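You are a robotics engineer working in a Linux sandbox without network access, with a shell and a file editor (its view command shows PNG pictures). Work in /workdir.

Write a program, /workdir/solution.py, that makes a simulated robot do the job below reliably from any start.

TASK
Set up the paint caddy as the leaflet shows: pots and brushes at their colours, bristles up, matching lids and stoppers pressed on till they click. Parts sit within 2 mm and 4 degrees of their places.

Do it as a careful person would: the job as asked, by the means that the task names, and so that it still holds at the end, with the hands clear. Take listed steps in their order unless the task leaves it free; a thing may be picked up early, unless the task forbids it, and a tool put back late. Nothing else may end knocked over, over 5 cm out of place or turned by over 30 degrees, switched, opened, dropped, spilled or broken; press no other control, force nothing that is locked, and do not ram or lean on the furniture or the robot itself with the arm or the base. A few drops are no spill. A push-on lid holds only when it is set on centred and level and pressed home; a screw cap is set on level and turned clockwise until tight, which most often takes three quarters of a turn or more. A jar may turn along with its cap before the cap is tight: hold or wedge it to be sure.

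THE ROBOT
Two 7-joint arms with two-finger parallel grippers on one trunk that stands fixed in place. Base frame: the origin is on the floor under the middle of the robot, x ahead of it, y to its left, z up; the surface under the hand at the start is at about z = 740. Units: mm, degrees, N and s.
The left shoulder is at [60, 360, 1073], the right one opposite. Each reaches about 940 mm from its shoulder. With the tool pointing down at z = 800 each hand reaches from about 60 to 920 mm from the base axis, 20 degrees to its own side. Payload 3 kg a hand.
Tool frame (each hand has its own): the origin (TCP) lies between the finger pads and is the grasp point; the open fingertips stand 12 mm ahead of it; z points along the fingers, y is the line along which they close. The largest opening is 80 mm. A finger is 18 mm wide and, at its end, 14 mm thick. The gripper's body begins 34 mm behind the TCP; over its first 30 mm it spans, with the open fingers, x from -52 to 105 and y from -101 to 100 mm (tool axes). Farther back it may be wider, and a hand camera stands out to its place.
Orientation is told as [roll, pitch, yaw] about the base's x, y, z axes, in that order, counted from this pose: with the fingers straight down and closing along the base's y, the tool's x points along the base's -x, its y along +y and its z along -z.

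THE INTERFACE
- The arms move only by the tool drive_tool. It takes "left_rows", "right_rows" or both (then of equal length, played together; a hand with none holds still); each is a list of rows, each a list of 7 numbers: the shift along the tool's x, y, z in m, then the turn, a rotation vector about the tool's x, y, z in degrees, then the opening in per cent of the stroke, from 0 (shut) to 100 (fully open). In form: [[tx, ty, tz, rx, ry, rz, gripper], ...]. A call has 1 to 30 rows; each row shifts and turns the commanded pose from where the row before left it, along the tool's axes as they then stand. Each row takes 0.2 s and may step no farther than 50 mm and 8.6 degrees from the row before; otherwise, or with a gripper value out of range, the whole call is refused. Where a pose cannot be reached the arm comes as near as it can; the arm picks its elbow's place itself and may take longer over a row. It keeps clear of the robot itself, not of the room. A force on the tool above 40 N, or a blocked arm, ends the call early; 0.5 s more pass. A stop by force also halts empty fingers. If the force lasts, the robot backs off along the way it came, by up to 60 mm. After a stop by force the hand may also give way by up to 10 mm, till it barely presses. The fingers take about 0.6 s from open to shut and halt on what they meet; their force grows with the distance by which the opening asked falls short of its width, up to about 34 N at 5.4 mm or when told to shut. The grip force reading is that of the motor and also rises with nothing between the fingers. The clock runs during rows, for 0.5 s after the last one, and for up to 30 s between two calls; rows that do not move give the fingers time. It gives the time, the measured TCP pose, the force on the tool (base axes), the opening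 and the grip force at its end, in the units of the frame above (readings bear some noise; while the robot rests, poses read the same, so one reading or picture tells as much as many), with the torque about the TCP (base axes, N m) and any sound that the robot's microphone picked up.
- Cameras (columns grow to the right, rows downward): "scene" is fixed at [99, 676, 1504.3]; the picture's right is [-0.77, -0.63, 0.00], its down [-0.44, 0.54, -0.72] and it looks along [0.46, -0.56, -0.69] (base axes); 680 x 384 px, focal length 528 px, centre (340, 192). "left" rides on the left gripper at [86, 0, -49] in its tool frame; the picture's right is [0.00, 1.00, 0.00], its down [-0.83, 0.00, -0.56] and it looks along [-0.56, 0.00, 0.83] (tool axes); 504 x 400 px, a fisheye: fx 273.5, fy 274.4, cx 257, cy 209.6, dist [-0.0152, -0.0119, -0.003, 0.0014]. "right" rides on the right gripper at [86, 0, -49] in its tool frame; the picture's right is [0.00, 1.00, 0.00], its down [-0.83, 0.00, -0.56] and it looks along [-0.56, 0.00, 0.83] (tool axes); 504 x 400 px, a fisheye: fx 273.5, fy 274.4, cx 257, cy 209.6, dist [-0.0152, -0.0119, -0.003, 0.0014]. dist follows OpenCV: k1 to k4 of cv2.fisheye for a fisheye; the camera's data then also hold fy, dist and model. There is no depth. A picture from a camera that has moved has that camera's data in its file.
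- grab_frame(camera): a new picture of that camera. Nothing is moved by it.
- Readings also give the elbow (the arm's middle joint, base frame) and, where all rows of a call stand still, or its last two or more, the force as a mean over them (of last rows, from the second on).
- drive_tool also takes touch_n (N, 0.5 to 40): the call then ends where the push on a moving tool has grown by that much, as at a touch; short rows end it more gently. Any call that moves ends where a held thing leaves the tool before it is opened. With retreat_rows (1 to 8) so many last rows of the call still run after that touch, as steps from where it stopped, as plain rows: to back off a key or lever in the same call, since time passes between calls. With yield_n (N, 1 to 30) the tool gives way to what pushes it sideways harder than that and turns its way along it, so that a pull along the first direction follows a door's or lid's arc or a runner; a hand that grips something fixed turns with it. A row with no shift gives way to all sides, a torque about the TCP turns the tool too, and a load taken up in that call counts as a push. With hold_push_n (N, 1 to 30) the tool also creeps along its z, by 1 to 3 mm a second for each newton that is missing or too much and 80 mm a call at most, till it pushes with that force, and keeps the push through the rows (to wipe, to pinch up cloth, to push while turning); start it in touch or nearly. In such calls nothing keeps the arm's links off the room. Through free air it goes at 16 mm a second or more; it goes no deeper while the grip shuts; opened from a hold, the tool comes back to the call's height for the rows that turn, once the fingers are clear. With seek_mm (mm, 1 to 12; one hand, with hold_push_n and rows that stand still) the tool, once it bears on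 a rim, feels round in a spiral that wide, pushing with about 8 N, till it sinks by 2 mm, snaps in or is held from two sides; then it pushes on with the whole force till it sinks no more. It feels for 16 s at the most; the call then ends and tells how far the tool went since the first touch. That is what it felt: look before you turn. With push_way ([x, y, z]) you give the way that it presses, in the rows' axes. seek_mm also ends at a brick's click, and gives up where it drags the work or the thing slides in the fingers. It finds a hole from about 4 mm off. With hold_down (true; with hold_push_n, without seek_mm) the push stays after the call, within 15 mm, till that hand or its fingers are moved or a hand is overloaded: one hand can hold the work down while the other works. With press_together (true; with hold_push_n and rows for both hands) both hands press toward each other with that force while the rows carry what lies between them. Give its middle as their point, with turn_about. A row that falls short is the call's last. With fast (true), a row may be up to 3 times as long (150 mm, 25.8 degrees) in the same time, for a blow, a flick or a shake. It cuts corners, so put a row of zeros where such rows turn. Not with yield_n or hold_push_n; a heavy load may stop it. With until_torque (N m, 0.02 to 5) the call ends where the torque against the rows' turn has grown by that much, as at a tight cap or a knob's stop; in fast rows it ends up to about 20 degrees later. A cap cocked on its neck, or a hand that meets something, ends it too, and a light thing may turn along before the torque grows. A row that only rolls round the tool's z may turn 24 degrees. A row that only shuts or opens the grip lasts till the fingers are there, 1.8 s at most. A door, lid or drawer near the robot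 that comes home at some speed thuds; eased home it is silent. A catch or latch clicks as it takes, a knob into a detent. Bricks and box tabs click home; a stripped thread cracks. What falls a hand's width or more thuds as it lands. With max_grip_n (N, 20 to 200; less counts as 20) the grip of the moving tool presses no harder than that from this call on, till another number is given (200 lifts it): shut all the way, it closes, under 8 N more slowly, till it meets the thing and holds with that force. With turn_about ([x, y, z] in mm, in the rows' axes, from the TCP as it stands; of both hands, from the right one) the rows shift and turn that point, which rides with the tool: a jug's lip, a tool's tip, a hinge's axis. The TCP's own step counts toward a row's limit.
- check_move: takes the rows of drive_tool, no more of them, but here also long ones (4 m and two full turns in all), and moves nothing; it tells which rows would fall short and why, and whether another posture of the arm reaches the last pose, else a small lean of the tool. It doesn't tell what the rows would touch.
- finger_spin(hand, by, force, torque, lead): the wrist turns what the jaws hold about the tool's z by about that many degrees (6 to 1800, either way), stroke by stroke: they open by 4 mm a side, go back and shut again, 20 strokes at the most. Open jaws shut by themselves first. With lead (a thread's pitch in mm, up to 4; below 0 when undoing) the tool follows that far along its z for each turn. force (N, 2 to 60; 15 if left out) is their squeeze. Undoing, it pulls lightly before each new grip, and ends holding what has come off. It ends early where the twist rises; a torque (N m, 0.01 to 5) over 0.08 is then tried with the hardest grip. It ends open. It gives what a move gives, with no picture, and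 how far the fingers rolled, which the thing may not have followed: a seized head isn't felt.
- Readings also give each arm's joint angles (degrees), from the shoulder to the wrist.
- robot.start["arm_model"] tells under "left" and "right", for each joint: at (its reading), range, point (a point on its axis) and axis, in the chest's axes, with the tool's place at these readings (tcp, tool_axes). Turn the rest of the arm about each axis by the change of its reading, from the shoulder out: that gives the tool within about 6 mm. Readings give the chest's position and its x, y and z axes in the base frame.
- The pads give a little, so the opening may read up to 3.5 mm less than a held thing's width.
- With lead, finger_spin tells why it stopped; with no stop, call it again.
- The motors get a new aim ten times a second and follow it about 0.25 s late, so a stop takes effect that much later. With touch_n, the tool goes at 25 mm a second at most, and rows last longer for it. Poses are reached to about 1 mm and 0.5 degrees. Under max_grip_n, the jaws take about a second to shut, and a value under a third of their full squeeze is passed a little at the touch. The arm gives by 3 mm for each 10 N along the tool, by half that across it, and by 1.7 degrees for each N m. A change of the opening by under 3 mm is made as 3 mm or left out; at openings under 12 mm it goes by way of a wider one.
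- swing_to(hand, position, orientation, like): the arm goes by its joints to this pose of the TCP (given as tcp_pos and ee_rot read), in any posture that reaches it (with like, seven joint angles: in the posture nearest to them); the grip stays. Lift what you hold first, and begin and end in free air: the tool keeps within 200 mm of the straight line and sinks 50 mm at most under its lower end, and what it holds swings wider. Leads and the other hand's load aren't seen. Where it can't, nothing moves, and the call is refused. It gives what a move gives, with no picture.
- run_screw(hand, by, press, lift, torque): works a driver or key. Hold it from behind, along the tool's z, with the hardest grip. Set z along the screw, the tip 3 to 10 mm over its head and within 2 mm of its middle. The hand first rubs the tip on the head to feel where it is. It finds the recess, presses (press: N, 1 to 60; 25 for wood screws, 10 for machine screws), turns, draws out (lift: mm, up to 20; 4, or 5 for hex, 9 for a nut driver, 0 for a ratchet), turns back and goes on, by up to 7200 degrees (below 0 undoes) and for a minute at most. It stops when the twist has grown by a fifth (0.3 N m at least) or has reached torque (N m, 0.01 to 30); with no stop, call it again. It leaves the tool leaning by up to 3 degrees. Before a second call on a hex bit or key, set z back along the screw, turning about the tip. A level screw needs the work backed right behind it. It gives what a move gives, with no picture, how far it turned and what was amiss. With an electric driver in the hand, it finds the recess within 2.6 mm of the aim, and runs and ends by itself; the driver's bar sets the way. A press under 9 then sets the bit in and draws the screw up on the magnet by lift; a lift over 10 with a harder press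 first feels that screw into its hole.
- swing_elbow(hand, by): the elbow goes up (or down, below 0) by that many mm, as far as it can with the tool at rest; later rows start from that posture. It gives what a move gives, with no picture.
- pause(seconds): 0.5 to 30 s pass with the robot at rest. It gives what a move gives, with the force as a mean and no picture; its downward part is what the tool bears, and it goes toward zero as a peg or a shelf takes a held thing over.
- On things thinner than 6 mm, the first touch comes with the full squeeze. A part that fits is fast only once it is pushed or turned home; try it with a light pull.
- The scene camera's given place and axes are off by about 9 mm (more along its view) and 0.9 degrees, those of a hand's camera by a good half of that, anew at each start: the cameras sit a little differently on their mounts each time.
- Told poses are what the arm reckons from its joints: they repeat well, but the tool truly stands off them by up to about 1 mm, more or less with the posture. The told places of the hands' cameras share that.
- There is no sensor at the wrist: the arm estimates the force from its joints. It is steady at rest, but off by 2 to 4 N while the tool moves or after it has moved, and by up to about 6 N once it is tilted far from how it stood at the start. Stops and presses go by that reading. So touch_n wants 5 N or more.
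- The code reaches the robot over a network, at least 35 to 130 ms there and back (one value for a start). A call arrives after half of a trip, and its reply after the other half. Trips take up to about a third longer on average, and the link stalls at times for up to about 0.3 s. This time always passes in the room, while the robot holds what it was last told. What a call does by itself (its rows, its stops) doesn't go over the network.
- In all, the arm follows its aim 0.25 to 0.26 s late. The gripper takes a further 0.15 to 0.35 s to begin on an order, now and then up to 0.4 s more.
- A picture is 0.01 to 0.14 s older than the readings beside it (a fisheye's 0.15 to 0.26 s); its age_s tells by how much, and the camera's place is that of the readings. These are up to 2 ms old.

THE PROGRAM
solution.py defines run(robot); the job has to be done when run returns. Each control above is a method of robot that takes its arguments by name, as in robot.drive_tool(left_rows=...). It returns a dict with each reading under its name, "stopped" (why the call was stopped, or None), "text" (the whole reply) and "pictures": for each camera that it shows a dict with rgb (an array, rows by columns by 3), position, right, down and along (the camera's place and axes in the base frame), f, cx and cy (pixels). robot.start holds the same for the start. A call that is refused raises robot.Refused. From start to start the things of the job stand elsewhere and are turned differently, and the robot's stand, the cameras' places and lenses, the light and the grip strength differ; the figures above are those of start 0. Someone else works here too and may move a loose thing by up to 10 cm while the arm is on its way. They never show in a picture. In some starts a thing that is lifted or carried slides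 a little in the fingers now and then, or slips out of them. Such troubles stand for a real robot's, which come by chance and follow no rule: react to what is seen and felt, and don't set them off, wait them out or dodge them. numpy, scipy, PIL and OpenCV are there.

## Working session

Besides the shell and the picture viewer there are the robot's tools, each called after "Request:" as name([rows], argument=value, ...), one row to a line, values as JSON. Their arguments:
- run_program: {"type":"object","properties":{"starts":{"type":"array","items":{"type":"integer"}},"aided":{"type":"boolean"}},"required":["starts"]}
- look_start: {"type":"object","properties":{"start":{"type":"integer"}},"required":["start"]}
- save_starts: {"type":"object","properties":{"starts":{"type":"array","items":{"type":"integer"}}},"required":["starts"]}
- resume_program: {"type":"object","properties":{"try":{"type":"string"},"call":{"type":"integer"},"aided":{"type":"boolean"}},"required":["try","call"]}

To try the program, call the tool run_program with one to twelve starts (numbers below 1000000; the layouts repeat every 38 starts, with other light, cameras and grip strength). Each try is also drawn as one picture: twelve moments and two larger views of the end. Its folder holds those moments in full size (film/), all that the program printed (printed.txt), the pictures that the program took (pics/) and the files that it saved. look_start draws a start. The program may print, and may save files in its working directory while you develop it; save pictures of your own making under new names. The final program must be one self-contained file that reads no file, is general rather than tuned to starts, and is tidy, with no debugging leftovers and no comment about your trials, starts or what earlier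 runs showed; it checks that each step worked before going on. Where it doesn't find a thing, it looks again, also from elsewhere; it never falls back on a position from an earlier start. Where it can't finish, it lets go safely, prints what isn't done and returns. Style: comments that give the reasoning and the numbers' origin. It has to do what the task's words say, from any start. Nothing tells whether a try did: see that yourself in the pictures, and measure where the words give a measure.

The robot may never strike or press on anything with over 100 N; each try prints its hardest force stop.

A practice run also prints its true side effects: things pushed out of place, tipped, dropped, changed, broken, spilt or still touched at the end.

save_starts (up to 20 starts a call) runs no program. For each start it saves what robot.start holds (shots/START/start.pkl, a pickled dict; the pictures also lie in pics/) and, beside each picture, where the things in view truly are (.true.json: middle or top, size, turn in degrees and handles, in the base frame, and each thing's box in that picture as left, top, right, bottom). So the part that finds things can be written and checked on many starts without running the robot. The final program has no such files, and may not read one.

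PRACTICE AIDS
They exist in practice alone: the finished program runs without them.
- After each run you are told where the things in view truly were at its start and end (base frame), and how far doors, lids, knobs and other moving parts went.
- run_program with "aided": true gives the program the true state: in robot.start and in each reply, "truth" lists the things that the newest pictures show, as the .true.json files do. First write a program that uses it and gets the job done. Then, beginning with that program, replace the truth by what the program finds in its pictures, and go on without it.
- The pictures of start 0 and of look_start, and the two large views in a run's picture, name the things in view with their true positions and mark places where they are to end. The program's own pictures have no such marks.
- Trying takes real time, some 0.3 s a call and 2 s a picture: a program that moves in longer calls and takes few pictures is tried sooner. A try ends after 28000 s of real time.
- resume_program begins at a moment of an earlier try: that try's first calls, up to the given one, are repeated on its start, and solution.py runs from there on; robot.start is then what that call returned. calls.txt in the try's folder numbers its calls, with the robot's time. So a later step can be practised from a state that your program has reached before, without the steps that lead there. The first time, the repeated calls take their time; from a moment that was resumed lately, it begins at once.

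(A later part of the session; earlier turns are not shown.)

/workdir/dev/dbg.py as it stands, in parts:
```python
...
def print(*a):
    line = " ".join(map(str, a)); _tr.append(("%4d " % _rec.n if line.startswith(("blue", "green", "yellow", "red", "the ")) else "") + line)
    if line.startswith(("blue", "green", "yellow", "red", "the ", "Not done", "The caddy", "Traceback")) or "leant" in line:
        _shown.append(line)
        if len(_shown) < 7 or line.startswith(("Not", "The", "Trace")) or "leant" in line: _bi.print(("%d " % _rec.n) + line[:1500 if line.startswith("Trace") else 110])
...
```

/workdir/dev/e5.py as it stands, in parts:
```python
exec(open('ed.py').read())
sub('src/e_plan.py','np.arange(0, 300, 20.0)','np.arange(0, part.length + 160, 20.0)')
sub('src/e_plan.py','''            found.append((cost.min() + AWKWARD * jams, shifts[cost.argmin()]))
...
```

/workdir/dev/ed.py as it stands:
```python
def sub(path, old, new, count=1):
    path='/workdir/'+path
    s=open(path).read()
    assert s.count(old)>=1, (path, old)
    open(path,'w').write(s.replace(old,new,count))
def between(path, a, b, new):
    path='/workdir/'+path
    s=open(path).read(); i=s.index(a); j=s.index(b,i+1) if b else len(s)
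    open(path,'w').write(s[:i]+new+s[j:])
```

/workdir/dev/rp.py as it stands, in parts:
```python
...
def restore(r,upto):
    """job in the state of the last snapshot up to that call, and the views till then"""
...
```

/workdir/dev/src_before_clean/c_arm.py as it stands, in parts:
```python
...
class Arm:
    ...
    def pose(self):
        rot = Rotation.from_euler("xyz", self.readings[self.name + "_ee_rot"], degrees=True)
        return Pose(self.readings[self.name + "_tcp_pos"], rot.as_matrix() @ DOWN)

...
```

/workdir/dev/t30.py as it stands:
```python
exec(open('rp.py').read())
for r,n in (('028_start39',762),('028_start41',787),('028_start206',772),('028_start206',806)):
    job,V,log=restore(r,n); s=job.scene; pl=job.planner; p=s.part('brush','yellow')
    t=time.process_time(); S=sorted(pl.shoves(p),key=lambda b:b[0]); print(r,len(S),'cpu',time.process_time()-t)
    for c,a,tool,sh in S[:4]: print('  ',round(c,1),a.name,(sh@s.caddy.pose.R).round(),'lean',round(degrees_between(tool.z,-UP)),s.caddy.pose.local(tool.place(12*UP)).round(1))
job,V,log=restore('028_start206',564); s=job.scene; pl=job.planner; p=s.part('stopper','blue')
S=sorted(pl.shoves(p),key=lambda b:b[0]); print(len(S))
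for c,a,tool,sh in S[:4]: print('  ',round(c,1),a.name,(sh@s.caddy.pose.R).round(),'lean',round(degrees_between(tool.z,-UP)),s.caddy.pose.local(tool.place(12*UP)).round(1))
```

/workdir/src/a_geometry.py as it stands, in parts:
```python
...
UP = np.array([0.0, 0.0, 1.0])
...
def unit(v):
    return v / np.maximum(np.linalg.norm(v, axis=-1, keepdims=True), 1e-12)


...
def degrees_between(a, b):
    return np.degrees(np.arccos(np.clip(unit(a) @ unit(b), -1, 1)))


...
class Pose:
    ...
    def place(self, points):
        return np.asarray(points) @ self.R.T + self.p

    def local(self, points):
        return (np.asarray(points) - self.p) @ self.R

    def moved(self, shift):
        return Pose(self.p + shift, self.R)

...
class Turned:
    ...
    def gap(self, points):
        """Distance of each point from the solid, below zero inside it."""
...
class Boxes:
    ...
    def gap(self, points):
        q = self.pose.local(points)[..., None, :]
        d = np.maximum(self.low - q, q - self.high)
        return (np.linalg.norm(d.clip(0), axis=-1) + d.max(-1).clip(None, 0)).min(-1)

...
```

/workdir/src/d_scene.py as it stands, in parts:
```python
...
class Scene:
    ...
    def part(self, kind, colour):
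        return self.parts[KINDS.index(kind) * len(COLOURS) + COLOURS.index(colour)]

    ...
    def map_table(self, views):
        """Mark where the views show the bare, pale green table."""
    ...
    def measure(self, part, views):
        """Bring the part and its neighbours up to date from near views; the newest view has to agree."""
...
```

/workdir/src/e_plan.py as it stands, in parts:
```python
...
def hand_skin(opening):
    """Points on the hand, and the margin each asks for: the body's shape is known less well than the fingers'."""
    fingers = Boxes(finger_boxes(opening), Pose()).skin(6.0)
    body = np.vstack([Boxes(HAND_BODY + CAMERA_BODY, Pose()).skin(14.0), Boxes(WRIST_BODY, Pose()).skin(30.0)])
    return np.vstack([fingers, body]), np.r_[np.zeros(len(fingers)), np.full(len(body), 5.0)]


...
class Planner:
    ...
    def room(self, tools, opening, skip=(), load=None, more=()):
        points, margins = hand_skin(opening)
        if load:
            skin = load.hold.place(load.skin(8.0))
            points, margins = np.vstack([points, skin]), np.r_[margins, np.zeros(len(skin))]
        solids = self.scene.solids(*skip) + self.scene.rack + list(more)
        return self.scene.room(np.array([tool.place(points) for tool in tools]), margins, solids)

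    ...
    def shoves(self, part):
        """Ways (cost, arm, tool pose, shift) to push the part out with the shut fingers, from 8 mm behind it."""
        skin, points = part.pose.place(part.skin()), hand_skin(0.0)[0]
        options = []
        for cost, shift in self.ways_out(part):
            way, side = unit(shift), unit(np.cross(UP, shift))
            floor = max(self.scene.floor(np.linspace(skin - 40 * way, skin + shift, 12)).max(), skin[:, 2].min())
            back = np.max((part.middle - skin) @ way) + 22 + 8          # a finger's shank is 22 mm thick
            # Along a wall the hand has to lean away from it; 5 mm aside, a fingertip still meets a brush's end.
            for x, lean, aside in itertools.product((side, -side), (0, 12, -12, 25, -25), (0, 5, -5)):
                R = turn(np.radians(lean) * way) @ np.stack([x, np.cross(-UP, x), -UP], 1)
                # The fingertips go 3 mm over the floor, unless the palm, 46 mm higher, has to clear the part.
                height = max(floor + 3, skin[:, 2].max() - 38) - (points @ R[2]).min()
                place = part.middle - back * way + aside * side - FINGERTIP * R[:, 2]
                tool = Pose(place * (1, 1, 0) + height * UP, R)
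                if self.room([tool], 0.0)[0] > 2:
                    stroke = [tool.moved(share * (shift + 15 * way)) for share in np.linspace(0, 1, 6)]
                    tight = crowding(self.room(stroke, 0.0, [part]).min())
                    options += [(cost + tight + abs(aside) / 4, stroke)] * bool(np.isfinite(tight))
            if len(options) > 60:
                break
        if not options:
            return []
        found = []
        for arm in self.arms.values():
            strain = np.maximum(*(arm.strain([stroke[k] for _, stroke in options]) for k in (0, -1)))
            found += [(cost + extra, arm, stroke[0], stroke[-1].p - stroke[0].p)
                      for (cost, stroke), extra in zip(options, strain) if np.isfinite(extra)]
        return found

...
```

Request:
run_program(starts=[39,41,206], aided=true)

```text
start 39: the program ran to its end; ended at 1466 s after 902 calls; force stops 0; side effects: none; picture: runs/029_start39/film.png
truly, at the start (base frame, mm): paint caddy middle [580.0, 105.0, 761.0], turned -90.0 degrees; non-spill pot middle [655.0, 327.0, 775.0], turned -90.0 degrees; chubby brush middle [739.0, 128.0, 764.0], turned -90.0 degrees; non-spill pot middle [525.0, 342.0, 775.0], turned -123.0 degrees; chubby brush middle [739.0, 36.0, 764.0], turned -90.0 degrees; non-spill pot middle [720.0, 408.0, 775.0], turned -48.0 degrees; chubby brush middle [739.0, 82.0, 764.0], turned -90.0 degrees; non-spill pot middle [616.0, 429.0, 775.0], turned 115.0 degrees; chubby brush middle [739.0, 174.0, 764.0], turned -90.0 degrees; funnel lid middle [545.0, -223.0, 753.0], turned -115.0 degrees; pot stopper middle [741.0, -85.0, 758.0], turned 85.0 degrees; funnel lid middle [708.0, -257.0, 753.0], turned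 -88.0 degrees; pot stopper middle [806.0, -19.0, 758.0], turned -29.0 degrees; funnel lid middle [539.0, -105.0, 753.0], turned 117.0 degrees; pot stopper middle [798.0, 266.0, 758.0], turned 53.0 degrees; funnel lid middle [655.0, -117.0, 753.0], turned 0.0 degrees
truly, at the end (base frame, mm): paint caddy middle [582.0, 105.0, 761.0], turned -90.0 degrees; non-spill pot middle [567.0, 220.0, 783.0], turned 84.0 degrees; chubby brush middle [624.0, 219.0, 821.0], turned 17.0 degrees; non-spill pot middle [566.0, 143.0, 783.0], turned 91.0 degrees; chubby brush middle [624.0, 143.0, 821.0], turned 34.0 degrees; non-spill pot middle [566.0, 67.0, 783.0], turned -70.0 degrees; chubby brush middle [624.0, 67.0, 821.0], turned -150.0 degrees; non-spill pot middle [565.0, -8.0, 783.0], turned 104.0 degrees; chubby brush middle [623.0, -9.0, 821.0], turned -162.0 degrees; funnel lid middle [567.0, 220.0, 808.0], turned -77.0 degrees; pot stopper middle [567.0, 220.0, 817.0], turned 131.0 degrees; funnel lid middle [566.0, 143.0, 808.0], turned -94.0 degrees; pot stopper middle [566.0, 143.0, 817.0], turned -31.0 degrees; funnel lid middle [566.0, 67.0, 808.0], turned 86.0 degrees; pot stopper middle [566.0, 67.0, 817.0], turned 53.0 degrees; funnel lid middle [565.0, -8.0, 808.0], turned -104.0 degrees
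79 the dropped yellow brush [-67.6  54.6 -25.1] err [ 0.5  4.4 -2. ] tilt 92/90
104 the dropped blue stopper [-84.  -99.7 -24.9] err [-245.1   90.1   -6.8] tilt 0/0
147 the laid red lid [-0.0, 0.0, 1.0] err [-0.3  0.5 -0.2] tilt 0/180
190 the laid green pot [0.0, -0.0, -1.0] err [ 0.7 -0.3  0.8] tilt 180/180
235 the laid blue pot [-0.71, -0.71, 0.03] err [-0.5  0.  -0.3] tilt 88/88
235 the staging is over
902 Not done: [] []

start 41: the program ran to its end; ended at 1442 s after 937 calls; force stops 0; side effects: none; picture: runs/029_start41/film.png
truly, at the start (base frame, mm): paint caddy middle [527.0, 54.0, 761.0], turned 112.0 degrees; non-spill pot middle [701.0, 240.0, 775.0], turned 179.0 degrees; chubby brush middle [747.0, 72.0, 764.0], turned -92.0 degrees; non-spill pot middle [579.0, 276.0, 775.0], turned -92.0 degrees; chubby brush middle [745.0, -20.0, 764.0], turned -92.0 degrees; non-spill pot middle [733.0, 332.0, 775.0], turned -85.0 degrees; chubby brush middle [746.0, 26.0, 764.0], turned -92.0 degrees; non-spill pot middle [537.0, 379.0, 775.0], turned -144.0 degrees; chubby brush middle [748.0, 118.0, 764.0], turned -92.0 degrees; funnel lid middle [514.0, -267.0, 753.0], turned 46.0 degrees; pot stopper middle [795.0, -146.0, 758.0], turned 173.0 degrees; funnel lid middle [669.0, -315.0, 753.0], turned -119.0 degrees; pot stopper middle [786.0, -85.0, 758.0], turned 94.0 degrees; funnel lid middle [620.0, -170.0, 753.0], turned -120.0 degrees; pot stopper middle [756.0, 194.0, 758.0], turned -2.0 degrees; funnel lid middle [709.0, -162.0, 753.0], turned 172.0 degrees
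truly, at the end (base frame, mm): paint caddy middle [523.0, 54.0, 761.0], turned 114.0 degrees; non-spill pot middle [583.0, -44.0, 783.0], turned 34.0 degrees; chubby brush middle [530.0, -67.0, 821.0], turned -86.0 degrees; non-spill pot middle [553.0, 25.0, 783.0], turned -154.0 degrees; chubby brush middle [500.0, 2.0, 821.0], turned -129.0 degrees; non-spill pot middle [523.0, 95.0, 783.0], turned -157.0 degrees; chubby brush middle [470.0, 72.0, 821.0], turned -86.0 degrees; chubby brush middle [439.0, 142.0, 821.0], turned 37.0 degrees; funnel lid middle [583.0, -44.0, 808.0], turned -137.0 degrees; pot stopper middle [583.0, -44.0, 817.0], turned -104.0 degrees; funnel lid middle [553.0, 25.0, 808.0], turned 136.0 degrees; pot stopper middle [553.0, 25.0, 817.0], turned -170.0 degrees; funnel lid middle [523.0, 95.0, 808.0], turned 18.0 degrees; pot stopper middle [523.0, 95.0, 817.0], turned -44.0 degrees; funnel lid middle [493.0, 165.0, 808.0], turned -157.0 degrees; pot stopper middle [493.0, 165.0, 817.0], turned -55.0 degrees
80 the dropped yellow brush [-66.9  49.7 -22. ] err [-0.2 -0.6  1.5] tilt 89/90
104 the dropped blue stopper [-74.6 -99.4 -18.4] err [-196.   -20.2   -0.1] tilt 0/0
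149 the laid red lid [-0.0, -0.0, 1.0] err [-1.3 -0.6 -0.4] tilt 0/180
190 the laid green pot [-0.02, 0.02, -1.0] err [ 0.6 -0.1  0.3] tilt 178/180
233 the laid blue pot [1.0, -0.05, -0.05] err [-0.4  0.3  1.9] tilt 93/88
233 the staging is over
937 Not done: [] []

start 206: the program ran to its end; ended at 3341 s after 2002 calls; force stops 0; side effects: none; picture: runs/029_start206/film.png
truly, at the start (base frame, mm): paint caddy middle [470.0, 154.0, 760.0], turned 1.0 degrees; non-spill pot middle [655.0, 377.0, 775.0], turned -90.0 degrees; chubby brush middle [739.0, 178.0, 764.0], turned -90.0 degrees; non-spill pot middle [530.0, 342.0, 775.0], turned 88.0 degrees; chubby brush middle [739.0, 86.0, 764.0], turned -90.0 degrees; non-spill pot middle [693.0, 479.0, 775.0], turned 5.0 degrees; chubby brush middle [739.0, 132.0, 764.0], turned -90.0 degrees; non-spill pot middle [529.0, 473.0, 775.0], turned -178.0 degrees; chubby brush middle [739.0, 224.0, 764.0], turned -90.0 degrees; funnel lid middle [564.0, -180.0, 753.0], turned -105.0 degrees; pot stopper middle [765.0, -58.0, 758.0], turned 112.0 degrees; funnel lid middle [704.0, -136.0, 753.0], turned 133.0 degrees; pot stopper middle [745.0, 10.0, 758.0], turned 0.0 degrees; funnel lid middle [542.0, -93.0, 753.0], turned 80.0 degrees; pot stopper middle [749.0, 320.0, 758.0], turned -105.0 degrees; funnel lid middle [671.0, -50.0, 753.0], turned 82.0 degrees
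truly, at the end (base frame, mm): paint caddy middle [470.0, 154.0, 760.0], turned 2.0 degrees; non-spill pot middle [356.0, 135.0, 778.0], turned -68.0 degrees; chubby brush middle [353.0, 192.0, 817.0], turned 180.0 degrees; non-spill pot middle [432.0, 138.0, 781.0], turned 79.0 degrees; chubby brush middle [420.0, 85.0, 746.0], turned 91.0 degrees; non-spill pot middle [507.0, 139.0, 783.0], turned 119.0 degrees; chubby brush middle [504.0, 197.0, 821.0], turned -88.0 degrees; non-spill pot middle [583.0, 141.0, 785.0], turned 100.0 degrees; chubby brush middle [580.0, 200.0, 824.0], turned 164.0 degrees; funnel lid middle [355.0, 135.0, 803.0], turned -40.0 degrees; pot stopper middle [355.0, 135.0, 812.0], turned 77.0 degrees; funnel lid middle [431.0, 138.0, 805.0], turned 46.0 degrees; pot stopper middle [430.0, 138.0, 814.0], turned -25.0 degrees; funnel lid middle [506.0, 139.0, 808.0], turned -96.0 degrees; pot stopper middle [506.0, 139.0, 817.0], turned -48.0 degrees; funnel lid middle [582.0, 141.0, 810.0], turned 33.0 degrees
87 the dropped yellow brush [-67.6  50.1 -26.9] err [ 0.1 -0.4 -0.9] tilt 89/90
111 the dropped blue stopper [-135.3  -97.7  -22.9] err [-176.1   10.3   -3.5] tilt 0/0
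128 the staging: the jaws did not meet it
135 the staging: it is not where it was
179 the laid red lid [-0.06, -0.0, 1.0] err [-1.6  0.1 -1. ] tilt 3/180
221 the laid green pot [0.0, 0.01, -1.0] err [-0.7  0.9 -1.4] tilt 179/180
2002 Not done: ['yellow brush'] []
```

```bash
cd /workdir; for s in 39 41 206; do echo == $s; grep -n "the shoves\|yellow brush" runs/029_start$s/trace.txt | cut -c1-230 | head -50; done
```

```text
== 39
3:  55    84s PLAN yellow brush [739.7  35.4 764.5] left pass phi -90 lean/yaw [-0. -0. -0.] cpu 1.1
5:  79 the dropped yellow brush [-67.6  54.6 -25.1] err [ 0.5  4.4 -2. ] tilt 92/90
120: 770 the shoves yellow brush [512.  154.3 753.8] [-0. -1.  0.] 8 cpu 3.9 [(np.float64(7.3), 'right', array([ -0.4, 235. ,   0. ]))]
121: 779 yellow brush: no hand has the reach and the room for it
122: 788  1287s PLAN yellow brush [517.6 323.8 751.9] left pass phi -90 lean/yaw [ -0.   0. -91.] cpu 0.7
== 41
2:  56    75s PLAN yellow brush [744.4 -20.3 765.6] left pass phi -90 lean/yaw [-0. -0. -2.] cpu 1.0
4:  80 the dropped yellow brush [-66.9  49.7 -22. ] err [-0.2 -0.6  1.5] tilt 89/90
123: 801 the shoves yellow brush [608.8  33.5 753.5] [ 0.4 -0.9 -0. ] 5 cpu 2.9 [(np.float64(11.1), 'left', array([-122.9,  290.1,    0. ]))]
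124: 814 yellow brush: no hand has the reach and the room for it
125: 821  1272s PLAN yellow brush [502.1 261.7 750.1] left pass phi -90 lean/yaw [ -2.  -1. -64.] cpu 0.6
== 206
2:  57    84s PLAN yellow brush [739.3  86.  763.9] left pass phi -90 lean/yaw [ 0.  0. -0.] cpu 1.0
4:  87 the dropped yellow brush [-67.6  50.1 -26.9] err [ 0.1 -0.4 -0.9] tilt 89/90
111: 729 the shoves yellow brush [419.5  85.8 745.8] [-1. -0.  0.] 18 cpu 4.2 [(np.float64(12.7), 'left', array([-214.9,   -4.8,    0. ]))]
112: 740 yellow brush: no hand has the reach and the room for it
113: 756 the shoves yellow brush [420.1  86.1 749.7] [-1. -0.  0.] 17 cpu 4.3 [(np.float64(10.8), 'left', array([-214.9,   -4.8,    0. ]))]
114: 765 yellow brush: no hand has the reach and the room for it
115: 781 the shoves yellow brush [424.1  86.7 755.6] [-1. -0.  0.] 16 cpu 3.3 [(np.float64(8.2), 'right', array([-234.9,   -5.2,    0. ]))]
116: 793 yellow brush: no hand has the reach and the room for it
117: 809 the shoves yellow brush [419.3  85.2 746.9] [-1. -0.  0.] 17 cpu 3.3 [(np.float64(11.6), 'left', array([-214.9,   -4.8,    0. ]))]
118: 821 yellow brush: no hand has the reach and the room for it
133: 931 the shoves yellow brush [419.7  85.  746.3] [-1. -0.  0.] 18 cpu 3.0 [(np.float64(11.8), 'left', array([-214.9,   -6.2,    0. ]))]
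134: 943 yellow brush: no hand has the reach and the room for it
135: 959 the shoves yellow brush [419.8  85.3 746.1] [-1. -0. -0.] 18 cpu 3.5 [(np.float64(11.7), 'left', array([-214.9,   -6.2,    0. ]))]
136: 968 yellow brush: no hand has the reach and the room for it
137: 984 the shoves yellow brush [420.6  85.3 745. ] [-1. -0. -0.] 18 cpu 3.7 [(np.float64(11.9), 'left', array([55. ,  1.6,  0. ]))]
138: 992 yellow brush: no hand has the reach and the room for it
139:1068  1753s PLAN yellow brush [394.4 249.2 778. ] right pass phi -75 lean/yaw [-16.  11.   2.] cpu 1.2
140:1077 yellow brush: it is not where it was
141:1111 the shoves yellow brush [419.3  85.4 746.2] [-1. -0.  0.] 18 cpu 4.4 [(np.float64(11.9), 'left', array([-214.9,   -6.2,    0. ]))]
142:1123 yellow brush: no hand has the reach and the room for it
143:1139 the shoves yellow brush [419.8  85.3 746.7] [-1. -0. -0.] 17 cpu 4.2 [(np.float64(11.3), 'left', array([-214.9,   -6.2,    0. ]))]
144:1148 yellow brush: no hand has the reach and the room for it
145:1164 the shoves yellow brush [419.7  85.2 746.5] [-1. -0. -0.] 17 cpu 4.5 [(np.float64(11.4), 'left', array([-214.9,   -6.2,    0. ]))]
146:1173 yellow brush: no hand has the reach and the room for it
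147:1189 the shoves yellow brush [419.7  85.4 747. ] [-1. -0. -0.] 17 cpu 4.4 [(np.float64(11.1), 'left', array([-214.9,   -6.2,    0. ]))]
148:1198 yellow brush: no hand has the reach and the room for it
150:1258 the shoves yellow brush [419.4  85.3 746.1] [-1. -0.  0.] 3 cpu 4.7 [(np.float64(13.5), 'left', array([55. ,  1.7,  0. ]))]
151:1269 yellow brush: no hand has the reach and the room for it
152:1331 the shoves yellow brush [419.1  85.3 746.3] [-1. -0.  0.] 3 cpu 4.8 [(np.float64(13.6), 'left', array([55. ,  1.7,  0. ]))]
153:1341 yellow brush: no hand has the reach and the room for it
154:1397 the shoves yellow brush [419.1  85.3 746.3] [-1. -0.  0.] 3 cpu 3.8 [(np.float64(13.5), 'left', array([55. ,  1.7,  0. ]))]
155:1407 yellow brush: no hand has the reach and the room for it
156:1435 the shoves yellow brush [419.9  85.  745.9] [-1. -0. -0.] 11 cpu 4.7 [(np.float64(12.3), 'left', array([53.9, 11.2,  0. ]))]
157:1443 yellow brush: no hand has the reach and the room for it
158:1505 the shoves yellow brush [419.3  85.2 746.1] [-1. -0.  0.] 3 cpu 4.2 [(np.float64(13.5), 'left', array([55. ,  1.7,  0. ]))]
159:1516 yellow brush: no hand has the reach and the room for it
160:1544 the shoves yellow brush [419.8  85.1 746.2] [-1. -0. -0.] 11 cpu 4.7 [(np.float64(12.3), 'left', array([53.9, 11.2,  0. ]))]
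161:1552 yellow brush: no hand has the reach and the room for it
162:1614 the shoves yellow brush [419.2  84.8 746.5] [-1. -0. -0.] 3 cpu 4.6 [(np.float64(13.3), 'left', array([55. ,  1.7,  0. ]))]
163:1624 yellow brush: no hand has the reach and the room for it
164:1680 the shoves yellow brush [419.6  85.4 746.2] [-1. -0.  0.] 3 cpu 4.6 [(np.float64(13.6), 'left', array([55. ,  1.7,  0. ]))]
165:1690 yellow brush: no hand has the reach and the room for it
166:1746 the shoves yellow brush [419.3  85.3 746.1] [-1. -0.  0.] 3 cpu 4.6 [(np.float64(13.5), 'left', array([55. ,  1.7,  0. ]))]
167:1757 yellow brush: no hand has the reach and the room for it
168:1813 the shoves yellow brush [419.2  85.3 745.9] [-1. -0.  0.] 3 cpu 4.1 [(np.float64(13.6), 'left', array([55. ,  1.7,  0. ]))]
169:1823 yellow brush: no hand has the reach and the room for it
170:1879 the shoves yellow brush [419.2  85.4 746. ] [-1. -0.  0.] 3 cpu 4.9 [(np.float64(13.6), 'left', array([55. ,  1.7,  0. ]))]
171:1890 yellow brush: no hand has the reach and the room for it
172:1946 the shoves yellow brush [419.1  85.4 746. ] [-1. -0.  0.] 3 cpu 4.8 [(np.float64(13.6), 'left', array([55. ,  1.7,  0. ]))]
173:1956 yellow brush: no hand has the reach and the room for it
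```

View /workdir/runs/029_start206/film.png

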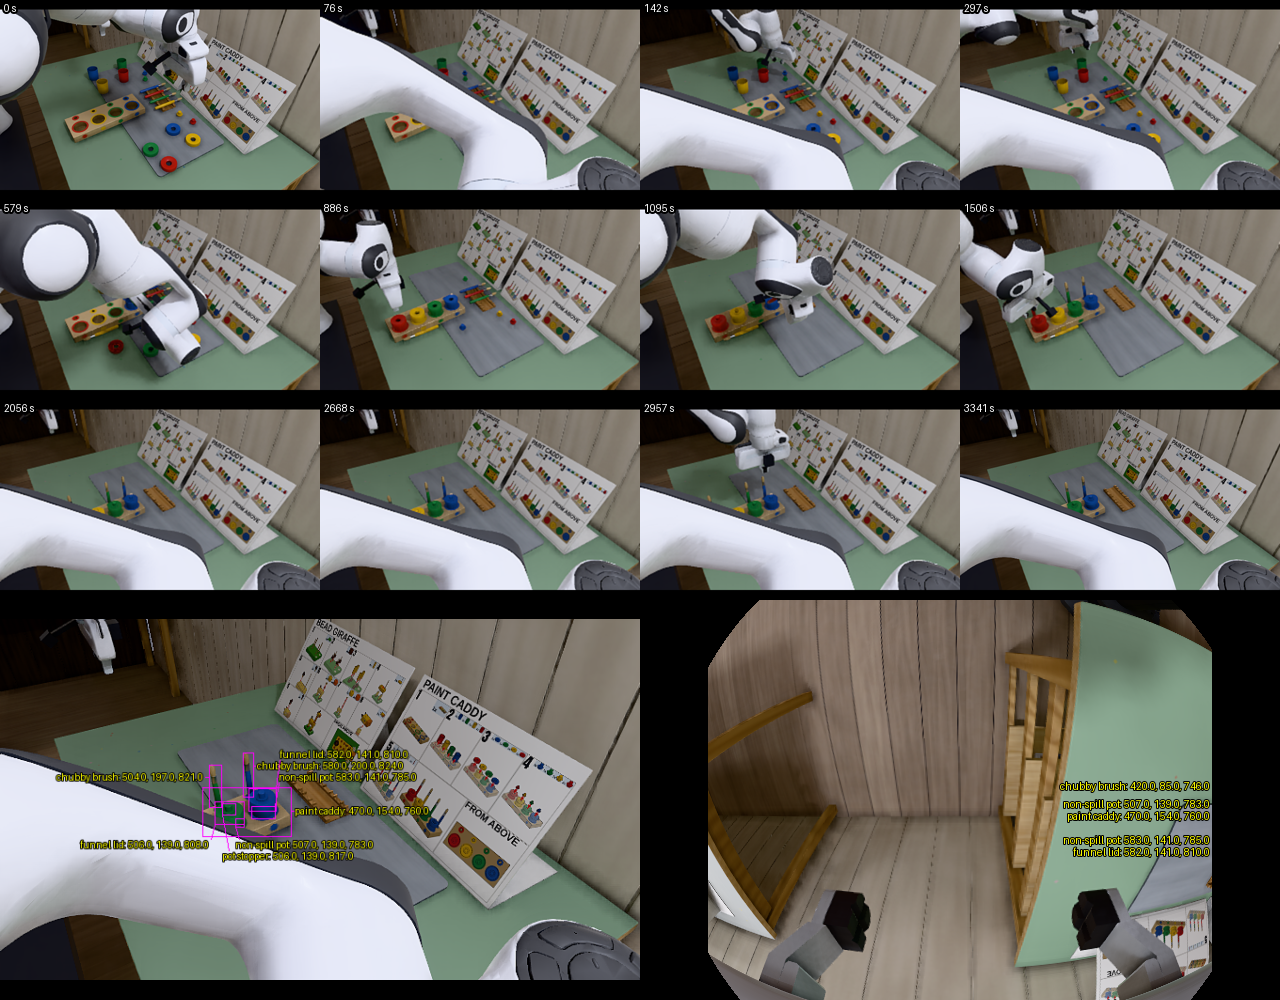

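```bash
cd /workdir/dev; cat > e6.py <<'E'
exec(open('ed.py').read())
sub('src/e_plan.py','''                if self.room([tool], 0.0)[0] > 2:
''','''                meets = part.gap(tool.moved(30 * way).place(points)).min() < -1.5
                if meets and self.room([tool], 0.0)[0] > 2:
''')
E
python e6.py; cat >> t30.py <<'E'
job,V,log=restore('029_start206',729); s=job.scene; pl=job.planner; p=s.part('brush','yellow')
S=sorted(pl.shoves(p),key=lambda b:b[0]); print(len(S))
for c,a,tool,sh in S[:4]: print('  ',round(c,1),a.name,(sh@s.caddy.pose.R).round(),'lean',round(degrees_between(tool.z,-UP)),s.caddy.pose.local(tool.place(12*UP)).round(1))
for r,n,k,c in (('029_start39',770,'brush','yellow'),('029_start41',801,'brush','yellow')):
    job,V,log=restore(r,n); s=job.scene; pl=job.planner; p=s.part(k,c)
    S=sorted(pl.shoves(p),key=lambda b:b[0]); print(r,len(S))
    for c,a,tool,sh in S[:2]: print('  ',round(c,1),a.name,(sh@s.caddy.pose.R).round(),'lean',round(degrees_between(tool.z,-UP)),s.caddy.pose.local(tool.place(12*UP)).round(1))
E
python t30.py; grep -n "the shoves" ../runs/02[5-9]*/trace.txt | grep -v "brush" | cut -c1-220
```

```text
028_start39 8 cpu 1.8441414149999997
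   8.3 right [  0. 235.  -0.] lean 25 [-72.6 -51.4 -24.1]
   8.6 right [  0. 255.  -0.] lean 25 [-72.6 -51.4 -24.1]
   9.2 right [  0. 275.  -0.] lean 25 [-72.6 -51.4 -24.1]
   10.8 right [  -0. -315.    0.] lean 25 [-72.6 151.7 -24.3]
028_start41 5 cpu 1.6060172689999996
   12.3 left [  -0. -315.    0.] lean 25 [-71.6 151.5 -23.7]
   13.5 right [  0. -55.   0.] lean 25 [-71.6 151.5 -23.7]
   13.5 left [  0. -55.   0.] lean 25 [-71.6 151.5 -23.7]
   13.7 right [ -0. -75.   0.] lean 25 [-71.6 151.5 -23.7]
028_start206 0 cpu 1.5611386309999986
028_start206 0 cpu 1.356982338
69
   6.4 left [ -0. -95.  -3.] lean 25 [-77.5 -66.5 -23.7]
   6.4 right [ -0. -95.  -3.] lean 25 [-77.5 -66.5 -23.7]
   7.0 right [ -0. -95.  -3.] lean 25 [-77.5 -66.5 -23.7]
   7.2 left [ -0. -95.  -3.] lean 25 [-82.5 -66.5 -23.7]
0
029_start39 5
   11.4 right [  -0. -315.   -0.] lean 25 [-73.3 156.8 -23.3]
   12.3 right [  0. -55.  -0.] lean 25 [-73.3 156.8 -23.3]
029_start41 5
   11.9 left [  -0. -315.    0.] lean 25 [-73.1 153.9 -22.5]
   12.5 right [  0. -55.   0.] lean 25 [-73.1 153.9 -22.5]
../runs/028_start206/trace.txt:81: 564 the shoves blue stopper [581.2  77.7 758.9] [ 0.8 -0.3  0.5] 20 cpu 1.2 [(np.float64(7.8), 'left', array([95. ,  1.3,  0. ]))]
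```

```bash
cd /workdir/dev; cat > t31.py <<'E'
exec(open('rp.py').read())
for r,n,k,c in (('029_start39',770,'brush','yellow'),('029_start41',801,'brush','yellow'),('028_start206',564,'stopper','blue')):
    job,V,log=restore(r,n); s=job.scene; pl=job.planner; p=s.part(k,c)
    vs=[V[i] for i in sorted(V)[-3:]]; s.measure(p,vs); s.map_table(vs)
    S=sorted(pl.shoves(p),key=lambda b:b[0]); print(r,len(S),p.middle)
    for c,a,tool,sh in S[:3]: print('  ',round(c,1),a.name,(sh@s.caddy.pose.R).round(),'lean',round(degrees_between(tool.z,-UP)),s.caddy.pose.local(tool.place(12*UP)).round(1), p.gap(tool.moved(30*unit(sh)).place(hand_skin(0.0)[0])).min())
E
python t31.py
```

```text
029_start39 8 [512.02 154.33 753.82]
   7.3 right [  0. 235.   0.] lean 25 [-73.8 -51.5 -22.3] -3.752181595990095
   7.6 right [  0. 255.   0.] lean 25 [-73.8 -51.5 -22.3] -3.752181595990095
   8.1 right [  0. 275.   0.] lean 25 [-73.8 -51.5 -22.3] -3.752181595990095
029_start41 5 [608.8   33.5  753.51]
   11.1 left [  -0. -315.    0.] lean 25 [-74.5 153.3 -22.6] -1.8427727584697653
   11.6 right [  0. -55.   0.] lean 25 [-74.5 153.3 -22.6] -1.8427727584698634
   11.6 left [  0. -55.   0.] lean 25 [-74.5 153.3 -22.6] -1.8427727584698634
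028_start206 69 [581.23  77.69 758.91]
   6.4 left [ -0. -95.  -3.] lean 25 [-77.4 -66.5 -23.7] -3.16633797279445
   6.5 right [ -0. -95.  -3.] lean 25 [-77.4 -66.5 -23.7] -3.16633797279445
   6.9 right [ -0. -95.  -3.] lean 25 [-77.4 -66.5 -23.7] -3.16633797279445
```

```bash
cd /workdir; cat src/*.py > solution.py; python -m py_compile solution.py; awk 'length>120' solution.py; cp solution.py dev/final_v2.py; md5sum solution.py; cat src/b_vision.py; cat dev/endcheck.py dev/endmont.py; python -m pyflakes solution.py 2>&1 | head
```

```text
bfc35435eeed0119a8cdc3fe7302eede  solution.py


# ------------------------------------------------------------------------------------------------ vision

def sample(image, uv):
    uv = np.asarray(uv, np.float32)
    flat = uv.reshape(-1, 2)
    rows = -(-len(flat) // 1000)                    # cv2.remap wants a map of modest width
    grid = np.resize(flat, (rows, 1000, 2))
    out = cv2.remap(image, grid, None, cv2.INTER_LINEAR, borderMode=cv2.BORDER_CONSTANT)
    return out.reshape(rows * 1000, -1)[:len(flat)].reshape(uv.shape[:-1] + image.shape[2:])


class Camera:
    """A hand's fisheye camera: its mount, colour balance and the ray of each pixel."""

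    def __init__(self, picture):
        self.mount = CAMERA_MOUNT
        self.focal = np.array([picture["f"], picture["fy"]])
        self.centre = np.array([picture["cx"], picture["cy"]])
        self.dist = np.array(picture["dist"])
        rows, columns = picture["rgb"].shape[:2]
        d = (np.stack(np.meshgrid(np.arange(columns), np.arange(rows)), -1) - self.centre) / self.focal
        angles = np.linspace(0, 1.4, 500)
        theta = np.interp(np.linalg.norm(d, axis=-1), self.bent(angles), angles)[..., None]
        self.rays = np.concatenate([unit(d) * np.sin(theta), np.cos(theta)], -1)
        # The lens leaves the corners black, and the picture's border is no edge of a thing.
        lit = (picture["rgb"].max(-1) > 12) | (theta[..., 0] < 0.85)
        self.usable = cv2.erode(np.pad(lit, 1).astype(np.uint8), np.ones((11, 11)))[1:-1, 1:-1].astype(np.float32)
        self.balance = self.white_balance(picture["rgb"])

    def bent(self, theta):
        return theta * (1 + sum(k * theta ** (2 * i + 2) for i, k in enumerate(self.dist)))

    @staticmethod
    def white_balance(rgb):
        """Gains that undo the camera's cast: the lit table's red and blue are truly 0.81 of its green."""
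        r, g, b = np.moveaxis(cv2.blur(rgb.astype(np.float32), (5, 5)), -1, 0)
        table = (g > 40) & (r > 0.6 * g) & (r < 0.93 * g) & (b > 0.6 * g) & (b < 0.95 * g)
        if table.mean() < 0.03:
            return np.ones(3, np.float32)
        table &= g >= np.median(g[table])
        return np.float32([0.81 / np.median(r[table] / g[table]), 1, 0.81 / np.median(b[table] / g[table])])


class View:
    """One picture, with the hand's pose at that time and what may hide things: the robot and what it carries."""

    def __init__(self, camera, rgb, tool, robot_solids, carried=()):
        self.camera, self.tool, self.robot_solids, self.carried = camera, tool, robot_solids, list(carried)
        self.rgb = cv2.GaussianBlur(rgb.astype(np.float32) * camera.balance, (0, 0), 0.7)
        r, g, b = np.moveaxis(cv2.GaussianBlur(self.rgb, (0, 0), 0.7), -1, 0)
        # How much each pixel looks like each paint: about 0.6 on the paint, 0.3 under glare, and 0 on the
        # grey mat, the pale green table and the wood. The 10 keeps the grain of dark pixels down.
        self.paint = [np.clip(x, 0, 0.6).astype(np.float32) for x in (
            np.minimum(b - r, 3 * (b - g)) / (b + 10) - 0.15,
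            1.4 * (np.minimum(g - r, 2 * (g - b)) / (g + 10) - 0.26),
            1.4 * (g - b - np.maximum(1.3 * (r - g), 3 * (g - r))) / (r + 10),
            (r - g - np.abs(g - b)) / (r + 10))]

    @property
    def eye(self):
        return self.tool @ self.camera.mount

    def unladen(self):
        """The same view for looking at the carried part itself, which must not count as hiding things."""
        view = copy.copy(self)
        view.carried = []
        return view

    def pixels(self, points):
        q = self.eye.local(points)
        theta = np.arctan2(np.linalg.norm(q[..., :2], axis=-1), q[..., 2]).clip(0, 1.4)
        return unit(q[..., :2]) * self.camera.bent(theta)[..., None] * self.camera.focal + self.camera.centre

    def sees(self, points, solids=()):
        """Which points lie in the picture with neither the robot nor one of these solids before them."""
        eye = self.eye.p
        rays, far = unit(points - eye), np.linalg.norm(points - eye, axis=-1)
        seen = sample(self.camera.usable, self.pixels(points)) > 0.9
        # A finger hides even what lies just before it, as its dark pad gives no clean edge.
        hiding = [(s, 1.5, 3.0) for s in self.robot_solids]
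        hiding += [(s, 1.0 if s.colour else 0.0, -2.0) for s in self.carried + list(solids)]
        for solid, grow, slack in hiding:
            way = solid.middle - eye
            near = seen & (way @ way - (rays @ way).clip(0) ** 2 < (solid.extent + 3) ** 2)
            if near.any():
                seen[near] = solid.depth(eye, rays[near], grow) > far[near] + slack
        return seen

    def patches(self, colour, known):
        """For each patch of that paint that no known solid accounts for, the rays to its pixels."""
        rays = self.camera.rays @ self.eye.R.T
        mask = (self.paint[COLOURS.index(colour)] > 0.2) & (self.camera.usable > 0) & (rays[..., 2] < -0.3)
        for solid in known + self.carried:
            mask[mask] = np.isinf(solid.depth(self.eye.p, rays[mask], 3.0))
        count, labels, stats, _ = cv2.connectedComponentsWithStats(
            cv2.morphologyEx(mask.astype(np.uint8), cv2.MORPH_OPEN, np.ones((3, 3))))
        return [rays[labels == i] for i in range(1, count) if stats[i, cv2.CC_STAT_AREA] >= 40]

    def edges(self, points, normals, paints, span):
        """How far along each normal (mm) the paint ends, whether it was found, and the pixels per mm."""
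        start = self.pixels(points)
        way = self.pixels(points + normals) - start
        scale = np.linalg.norm(way, axis=1)
        reach = np.maximum(span * scale, 1.5)
        half = int(min(reach.max(), 40) * 2) + 8
        steps = np.arange(-half, half + 1) * 0.5
        uv = start[:, None] + steps[:, None] * unit(way)[:, None]
        like = np.zeros(uv.shape[:2], np.float32)
        for k in np.unique(paints):
            like[paints == k] = sample(self.paint[k], uv[paints == k])
        means = cv2.blur(like, (5, 1))
        drop = np.roll(means, 4, 1) - np.roll(means, -4, 1)
        allowed = (np.abs(steps) <= reach[:, None]) & (np.abs(steps) <= (half - 8) * 0.5)
        at = np.where(allowed, drop * (1 - 0.3 * np.abs(steps) / reach[:, None]), -1).argmax(1)
        row = np.arange(len(at))[:, None]
        # The ratio above leans toward the darker side of an edge, so the plain colour step places it.
        window = at[:, None] + np.arange(-7, 8)
        rgb = sample(self.rgb, uv[row, window])
        contrast = rgb[:, :3].mean(1) - rgb[:, -3:].mean(1)
        slope = np.einsum("nsc,nc->ns", rgb[:, :-2] - rgb[:, 2:], unit(contrast))
        weight = (slope - 0.4 * slope.max(1, keepdims=True)).clip(0) + 1e-9
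        found = (weight * steps[window[:, 1:-1]]).sum(1) / weight.sum(1)
        good = (drop[row[:, 0], at] > 0.09) & (np.linalg.norm(contrast, axis=1) > 8)
        return found / scale, good, scale


def fit(thing, views, others, spans, spread, frame=None, calibrate=False):
    """Move `thing` till its outline lies on the edges in the views; returns the share of it that does.

    spans: how far (mm) edges are sought, round by round. spread: how far off the first guess may be, three
    shifts (mm) and three turns (degrees) in `frame`, or else in base axes about the thing's middle.
    With `calibrate` the cameras' mounts are fitted too.
    """
    cameras = list({id(v.camera): v.camera for v in views}.values()) if calibrate else []
    # Each of several views may be off by itself, as the told tool pose is: 0.3 mm and 0.06 degrees.
    wobble = [0.3] * 3 + [np.radians(0.06)] * 3 if len(views) > 1 else [1e-3] * 3 + [1e-6] * 3
    sigma = np.r_[spread[:3], np.radians(spread[3:]), ([8] * 3 + [0.02] * 3) * len(cameras), wobble * len(views)]
    first_view = 6 + 6 * len(cameras)
    total = np.zeros(len(sigma))
    agree = 0.0
    for span in spans:
        pivot, axes = (frame.p, frame.R) if frame else (thing.middle, np.eye(3))
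        blocks, offsets, expected = [], [], 0
        for i, view in enumerate(views):
            eye = view.eye
            P, n, paints = thing.outline(eye.p)
            keep = view.sees(P, others) if len(P) else np.zeros(0, bool)
            for other in others + view.carried:         # next to something of its own colour the paint has no edge
                if other.colour:
                    alike = keep & (paints == COLOURS.index(other.colour))
                    keep[alike] = np.isinf(other.depth(eye.p, unit(P[alike] - eye.p), 2.0))
            if not keep.any():
                continue
            expected += keep.sum()
            offset, good, scale = view.edges(P[keep], n[keep], paints[keep], span)
            P, n, offset, scale = P[keep][good], n[keep][good], offset[good], scale[good]
            J = np.zeros((len(P), len(sigma)))
            J[:, :6] = np.hstack([n @ axes, np.cross(P - pivot, n) @ axes])
            of_camera = -np.hstack([n @ eye.R, np.cross(P - eye.p, n) @ eye.R])
            J[:, first_view + 6 * i:first_view + 6 * i + 6] = of_camera
            if calibrate:
                k = 6 + 6 * cameras.index(view.camera)
                J[:, k:k + 6] = of_camera
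            blocks.append(J * scale[:, None])
            offsets.append(offset * scale)
        if sum(map(len, offsets)) < 12:
            return 0.0
        J, offset = np.vstack(blocks) * sigma, np.concatenate(offsets)          # in pixels
        step = np.zeros(len(sigma))
        for width in np.geomspace(max(np.percentile(np.abs(offset), 75), 0.7), 0.7, 8):
            # Neighbouring points err alike, so each counts as if its error were a whole pixel.
            w = 1 / (1 + ((offset - J @ step) / width) ** 2) ** 2 * (0.7 / width) ** 2
            step = np.linalg.solve((J.T * w) @ J + np.eye(len(sigma)), (J.T * w) @ offset - total)
        agree = np.sum(np.abs(offset - J @ step) < 1.0) / max(expected, 40)    # a few points can agree by chance
        total[:first_view] += step[:first_view]
        step *= sigma
        thing.pose = thing.pose.nudged(axes @ step[:3], axes @ step[3:6], pivot)
        for k, camera in enumerate(cameras, 1):
            camera.mount = camera.mount @ Pose(step[6 * k:6 * k + 3], turn(step[6 * k + 3:6 * k + 6]))
    return agree


def plan_grid(cell):
    """Points (x, y, 0) that cover all of the table within the arms' reach."""
    x, y = np.meshgrid(np.arange(200, 1050, cell), np.arange(-750, 850, cell), indexing="ij")
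    return np.stack([x, y, 0 * x], -1).astype(float)


def search_caddy(view, top_z):
    """The best match (score, pose) of the eight rings in a view, with the caddy's top at about top_z."""
    cell = 3.0
    grid = plan_grid(cell)
    uv = view.pixels(grid + top_z * UP)
    seen = sample(view.camera.usable, uv)
    rho = np.hypot(*np.mgrid[-15:16, -15:16]) * cell
    maps = []
    for (k, colour), spec in itertools.product(enumerate(COLOURS), (POT_HOLE, BRUSH_HOLE)):
        ring, around = (rho > spec[1]) & (rho < spec[2]), (rho > spec[2] + 3) & (rho < spec[2] + 10)
        kernel = (ring / ring.sum() - around / around.sum()).astype(np.float32)
        response = cv2.filter2D(sample(view.paint[k], uv).clip(0, 0.3) / 0.3 * seen, -1, kernel)
        maps.append((Caddy.hole(colour, spec), cv2.dilate(response, np.ones((3, 3))) * 0.7 + response * 0.3))
    best = (-np.inf, None)
    for yaw in np.radians(np.arange(0, 360, 2.5)):
        R = turn(yaw * UP)
        score = sum(np.roll(m, -np.rint((R @ hole)[:2] / cell).astype(int), (0, 1)) for hole, m in maps) / len(maps)
        at = np.unravel_index(score.argmax(), score.shape)
        if score[at] > best[0]:
            best = (score[at], Pose(grid[at] + top_z * UP, R))
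    return best


def search_leaflets(views, nearest):
    """The x of the leaflets' foot: the sloping plane on which their print looks alike in most views."""
    y, up = np.meshgrid(np.arange(-400, 600, 4.0), np.arange(20, 160, 4.0))
    plane = np.stack([up * np.cos(LEAFLET_SLOPE), y, TABLE_Z + up * np.sin(LEAFLET_SLOPE)], -1)
    greys = [np.log(view.rgb.mean(-1) + 20) for view in views]
    feet, scores = np.arange(nearest, 1100, 6.0), []
    for foot in feet:
        prints = []
        for view, grey in zip(views, greys):
            uv = view.pixels(plane + (foot, 0, 0))
            flat = sample(grey, uv)
            detail = np.tanh(10 * (cv2.GaussianBlur(flat, (0, 0), 0.8) - cv2.GaussianBlur(flat, (0, 0), 3)))
            prints.append(detail * cv2.erode(sample(view.camera.usable, uv), np.ones((9, 9))))
        prints = np.array(prints)
        scores.append(np.sum(prints.sum(0) ** 2) / np.sum(prints ** 2))
    return feet[np.argmax(scores)]


def shadow(eye, rays):
    """The convex outline that these rays draw on the mat's plane, and its area."""
    hull = cv2.convexHull((eye + rays * (MAT_Z - eye[2]) / rays[:, 2:])[:, :2].astype(np.float32))
    return hull, cv2.contourArea(hull)


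def guesses(part, view, rays, supports):
    """Poses in which the part, resting on one of the supports, would make this patch: (overlap, pose)."""
    eye = view.eye.p
    patch, area = shadow(eye, rays)
    middle = np.append(cv2.minAreaRect(patch)[0], MAT_Z)
    skin = Turned(part.painted, Pose()).skin(10.0)
    centre = part.painted[-1][3] / 2 * UP
    found = []
    for tilt, support in itertools.product(np.radians(RESTING[part.kind]), supports):
        best = (0.0, None)
        for yaw in np.radians(np.arange(0, 360, 3 if part.kind == "brush" else 20)) if 0 < tilt < np.pi else [0]:
            R = turn(yaw * UP) @ turn([0, tilt, 0])
            points = (skin - centre) @ R.T
            at = eye + (middle - eye) * (support - points[:, 2].min() - eye[2]) / (MAT_Z - eye[2])
            hull, size = shadow(eye, points + at - eye)
            if not 0.35 < area / size < 2.2:
                break
            common = cv2.intersectConvexConvex(hull, patch)[0]
            best = max(best, (common / (area + size - common), Pose(at - R @ centre, R)), key=lambda b: b[0])
        if best[0] > 0.4:
            found.append(best)
    return found


def slide_along(brush, views, others):
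    """Shift a brush along its axis onto the painted stretch; its few end edges could not draw a fit so far."""
    length = brush.painted[-1][3]
    heights = np.arange(-30.0, length + 30)
    line = brush.pose.place(heights[:, None] * UP)
    votes = np.zeros(len(line))
    for view in views:
        fair = view.sees(line, others) & (np.abs(unit(line - view.eye.p) @ brush.pose.z) < np.cos(GRAZING))
        votes += fair * (sample(view.paint[COLOURS.index(brush.colour)], view.pixels(line)).clip(0, 0.3) - 0.15)
    shifts = np.arange(-24.0, 25)
    scores = [votes[(heights > s) & (heights < s + length)].sum() - 0.02 * abs(s) for s in shifts]
    brush.pose = brush.pose.moved(shifts[np.argmax(scores)] * brush.pose.z)


def hollowness(part, height, views, others):
    """Votes of the near views that face the part's end at that height: above 0 for hollow, below 0 for closed.

    A closed end is lit alike all over. A hollow one has a thin rim and shade within it, about a fifth darker
    or more; the line is drawn at half of that. The colour's strength is compared, as glare only adds white.
    """
    centre = part.pose.place(height * UP)
    radii = part.radius - np.array([0.5, 1.5, 2.5, 4.5, 5.5, 6.5])
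    points = part.pose.place(radii[:, None, None] * circle(part.radius, 3.0) + height * UP)
    votes = 0.0
    for view in views:
        way = view.eye.p - centre
        if np.linalg.norm(way) < 270 and degrees_between(way, centre - part.middle) < 65:
            seen = view.sees(points.reshape(-1, 3), others).reshape(points.shape[:2]).all(0)
            if seen.mean() > 0.6:
                strength = np.ptp(sample(view.rgb, view.pixels(points[:, seen])), axis=-1) + 2
                votes += np.clip(np.median(1 - strength[3:].mean(0) / strength[:3].max(0)) - 0.1, -0.1, 0.1)
    return votes


def bristle_contrast(brush, views, others):
    """How much more tan than its surroundings the place of the bristles is, over the views that show it."""
    line = brush.pose.p + np.linspace(125, 137, 5)[:, None] * brush.pose.z
    values = [0.0]
    for view in views:
        if view.sees(line, others).all():
            aside = 11 * unit(np.cross(brush.pose.z, line[0] - view.eye.p))
            r, _, b = np.moveaxis(sample(view.rgb, view.pixels(np.array([line, line + aside, line - aside]))), -1, 0)
            tan = ((r - b) / (r + 10)).mean(1)
            values.append(tan[0] - tan[1:].mean())
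    return np.mean(values)
import numpy as np
from scipy.optimize import least_squares
from scipy.spatial.transform import Rotation as Rt
LOC={'p':(-16,22),'l':(-16,46.6),'s':(-16,55.7),'b':(42.1,60)}
def check(name,caddy,yaw,text):
    items=[(w[0],np.array([float(x) for x in w[1:].split(',')])) for w in text.split()]
    c=np.array(caddy,float); best=None
    for y0 in (yaw+90,yaw-90):
        R0=Rt.from_euler('z',y0,degrees=True).as_matrix()
        L=[]
        for k,p in items:
            y=(round(((p-c)@R0)[1]/76+1.5)-1.5)*76; L.append((LOC[k][0],y,LOC[k][1]))
        L=np.array(L); P=np.array([p for _,p in items]); W=np.array([(0,0,1) if k=='b' else (1,1,1) for k,_ in items])
        def res(v,raw=False):
            R=Rt.from_rotvec(v[3:]).as_matrix()@R0; e=(P-c-v[:3])@R-L
            return (e,R) if raw else np.r_[(e*W).ravel(),v[:3]*2]
        s=least_squares(res,np.zeros(6))
        if best is None or s.cost<best[0]: best=(s.cost,)+res(s.x,True)
    _,e,R=best; d=np.linalg.norm(e,axis=1)
    print(name,'n',len(items),'slope %.1f'%np.degrees(np.arccos(R[2,2])),' worst mm:',' '.join('%s %.1f'%(k,max(x for x,(kk,_) in zip(d,items) if kk==k)) for k in 'plsb'))
import sys,glob,os,cv2,numpy as np
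rows=[]
for d in sys.argv[1:]:
    fs=sorted(glob.glob(f'/workdir/runs/{d}/pics/*.png'),key=lambda f:int(os.path.basename(f).split('_')[0]))
    ims=[]
    for f in (fs[-3],fs[-1]):
        im=cv2.imread(f)[80:340,62:442].copy(); cv2.putText(im,d[4:],(4,16),0,0.55,(0,255,255),2); ims.append(im)
    rows.append(np.hstack(ims))
if len(rows)%2: rows.append(rows[0]*0)
cv2.imwrite('/workdir/v/a.png',np.vstack([np.hstack(rows[i:i+2]) for i in range(0,len(rows),2)]))
python3.13: No module named pyflakes
```

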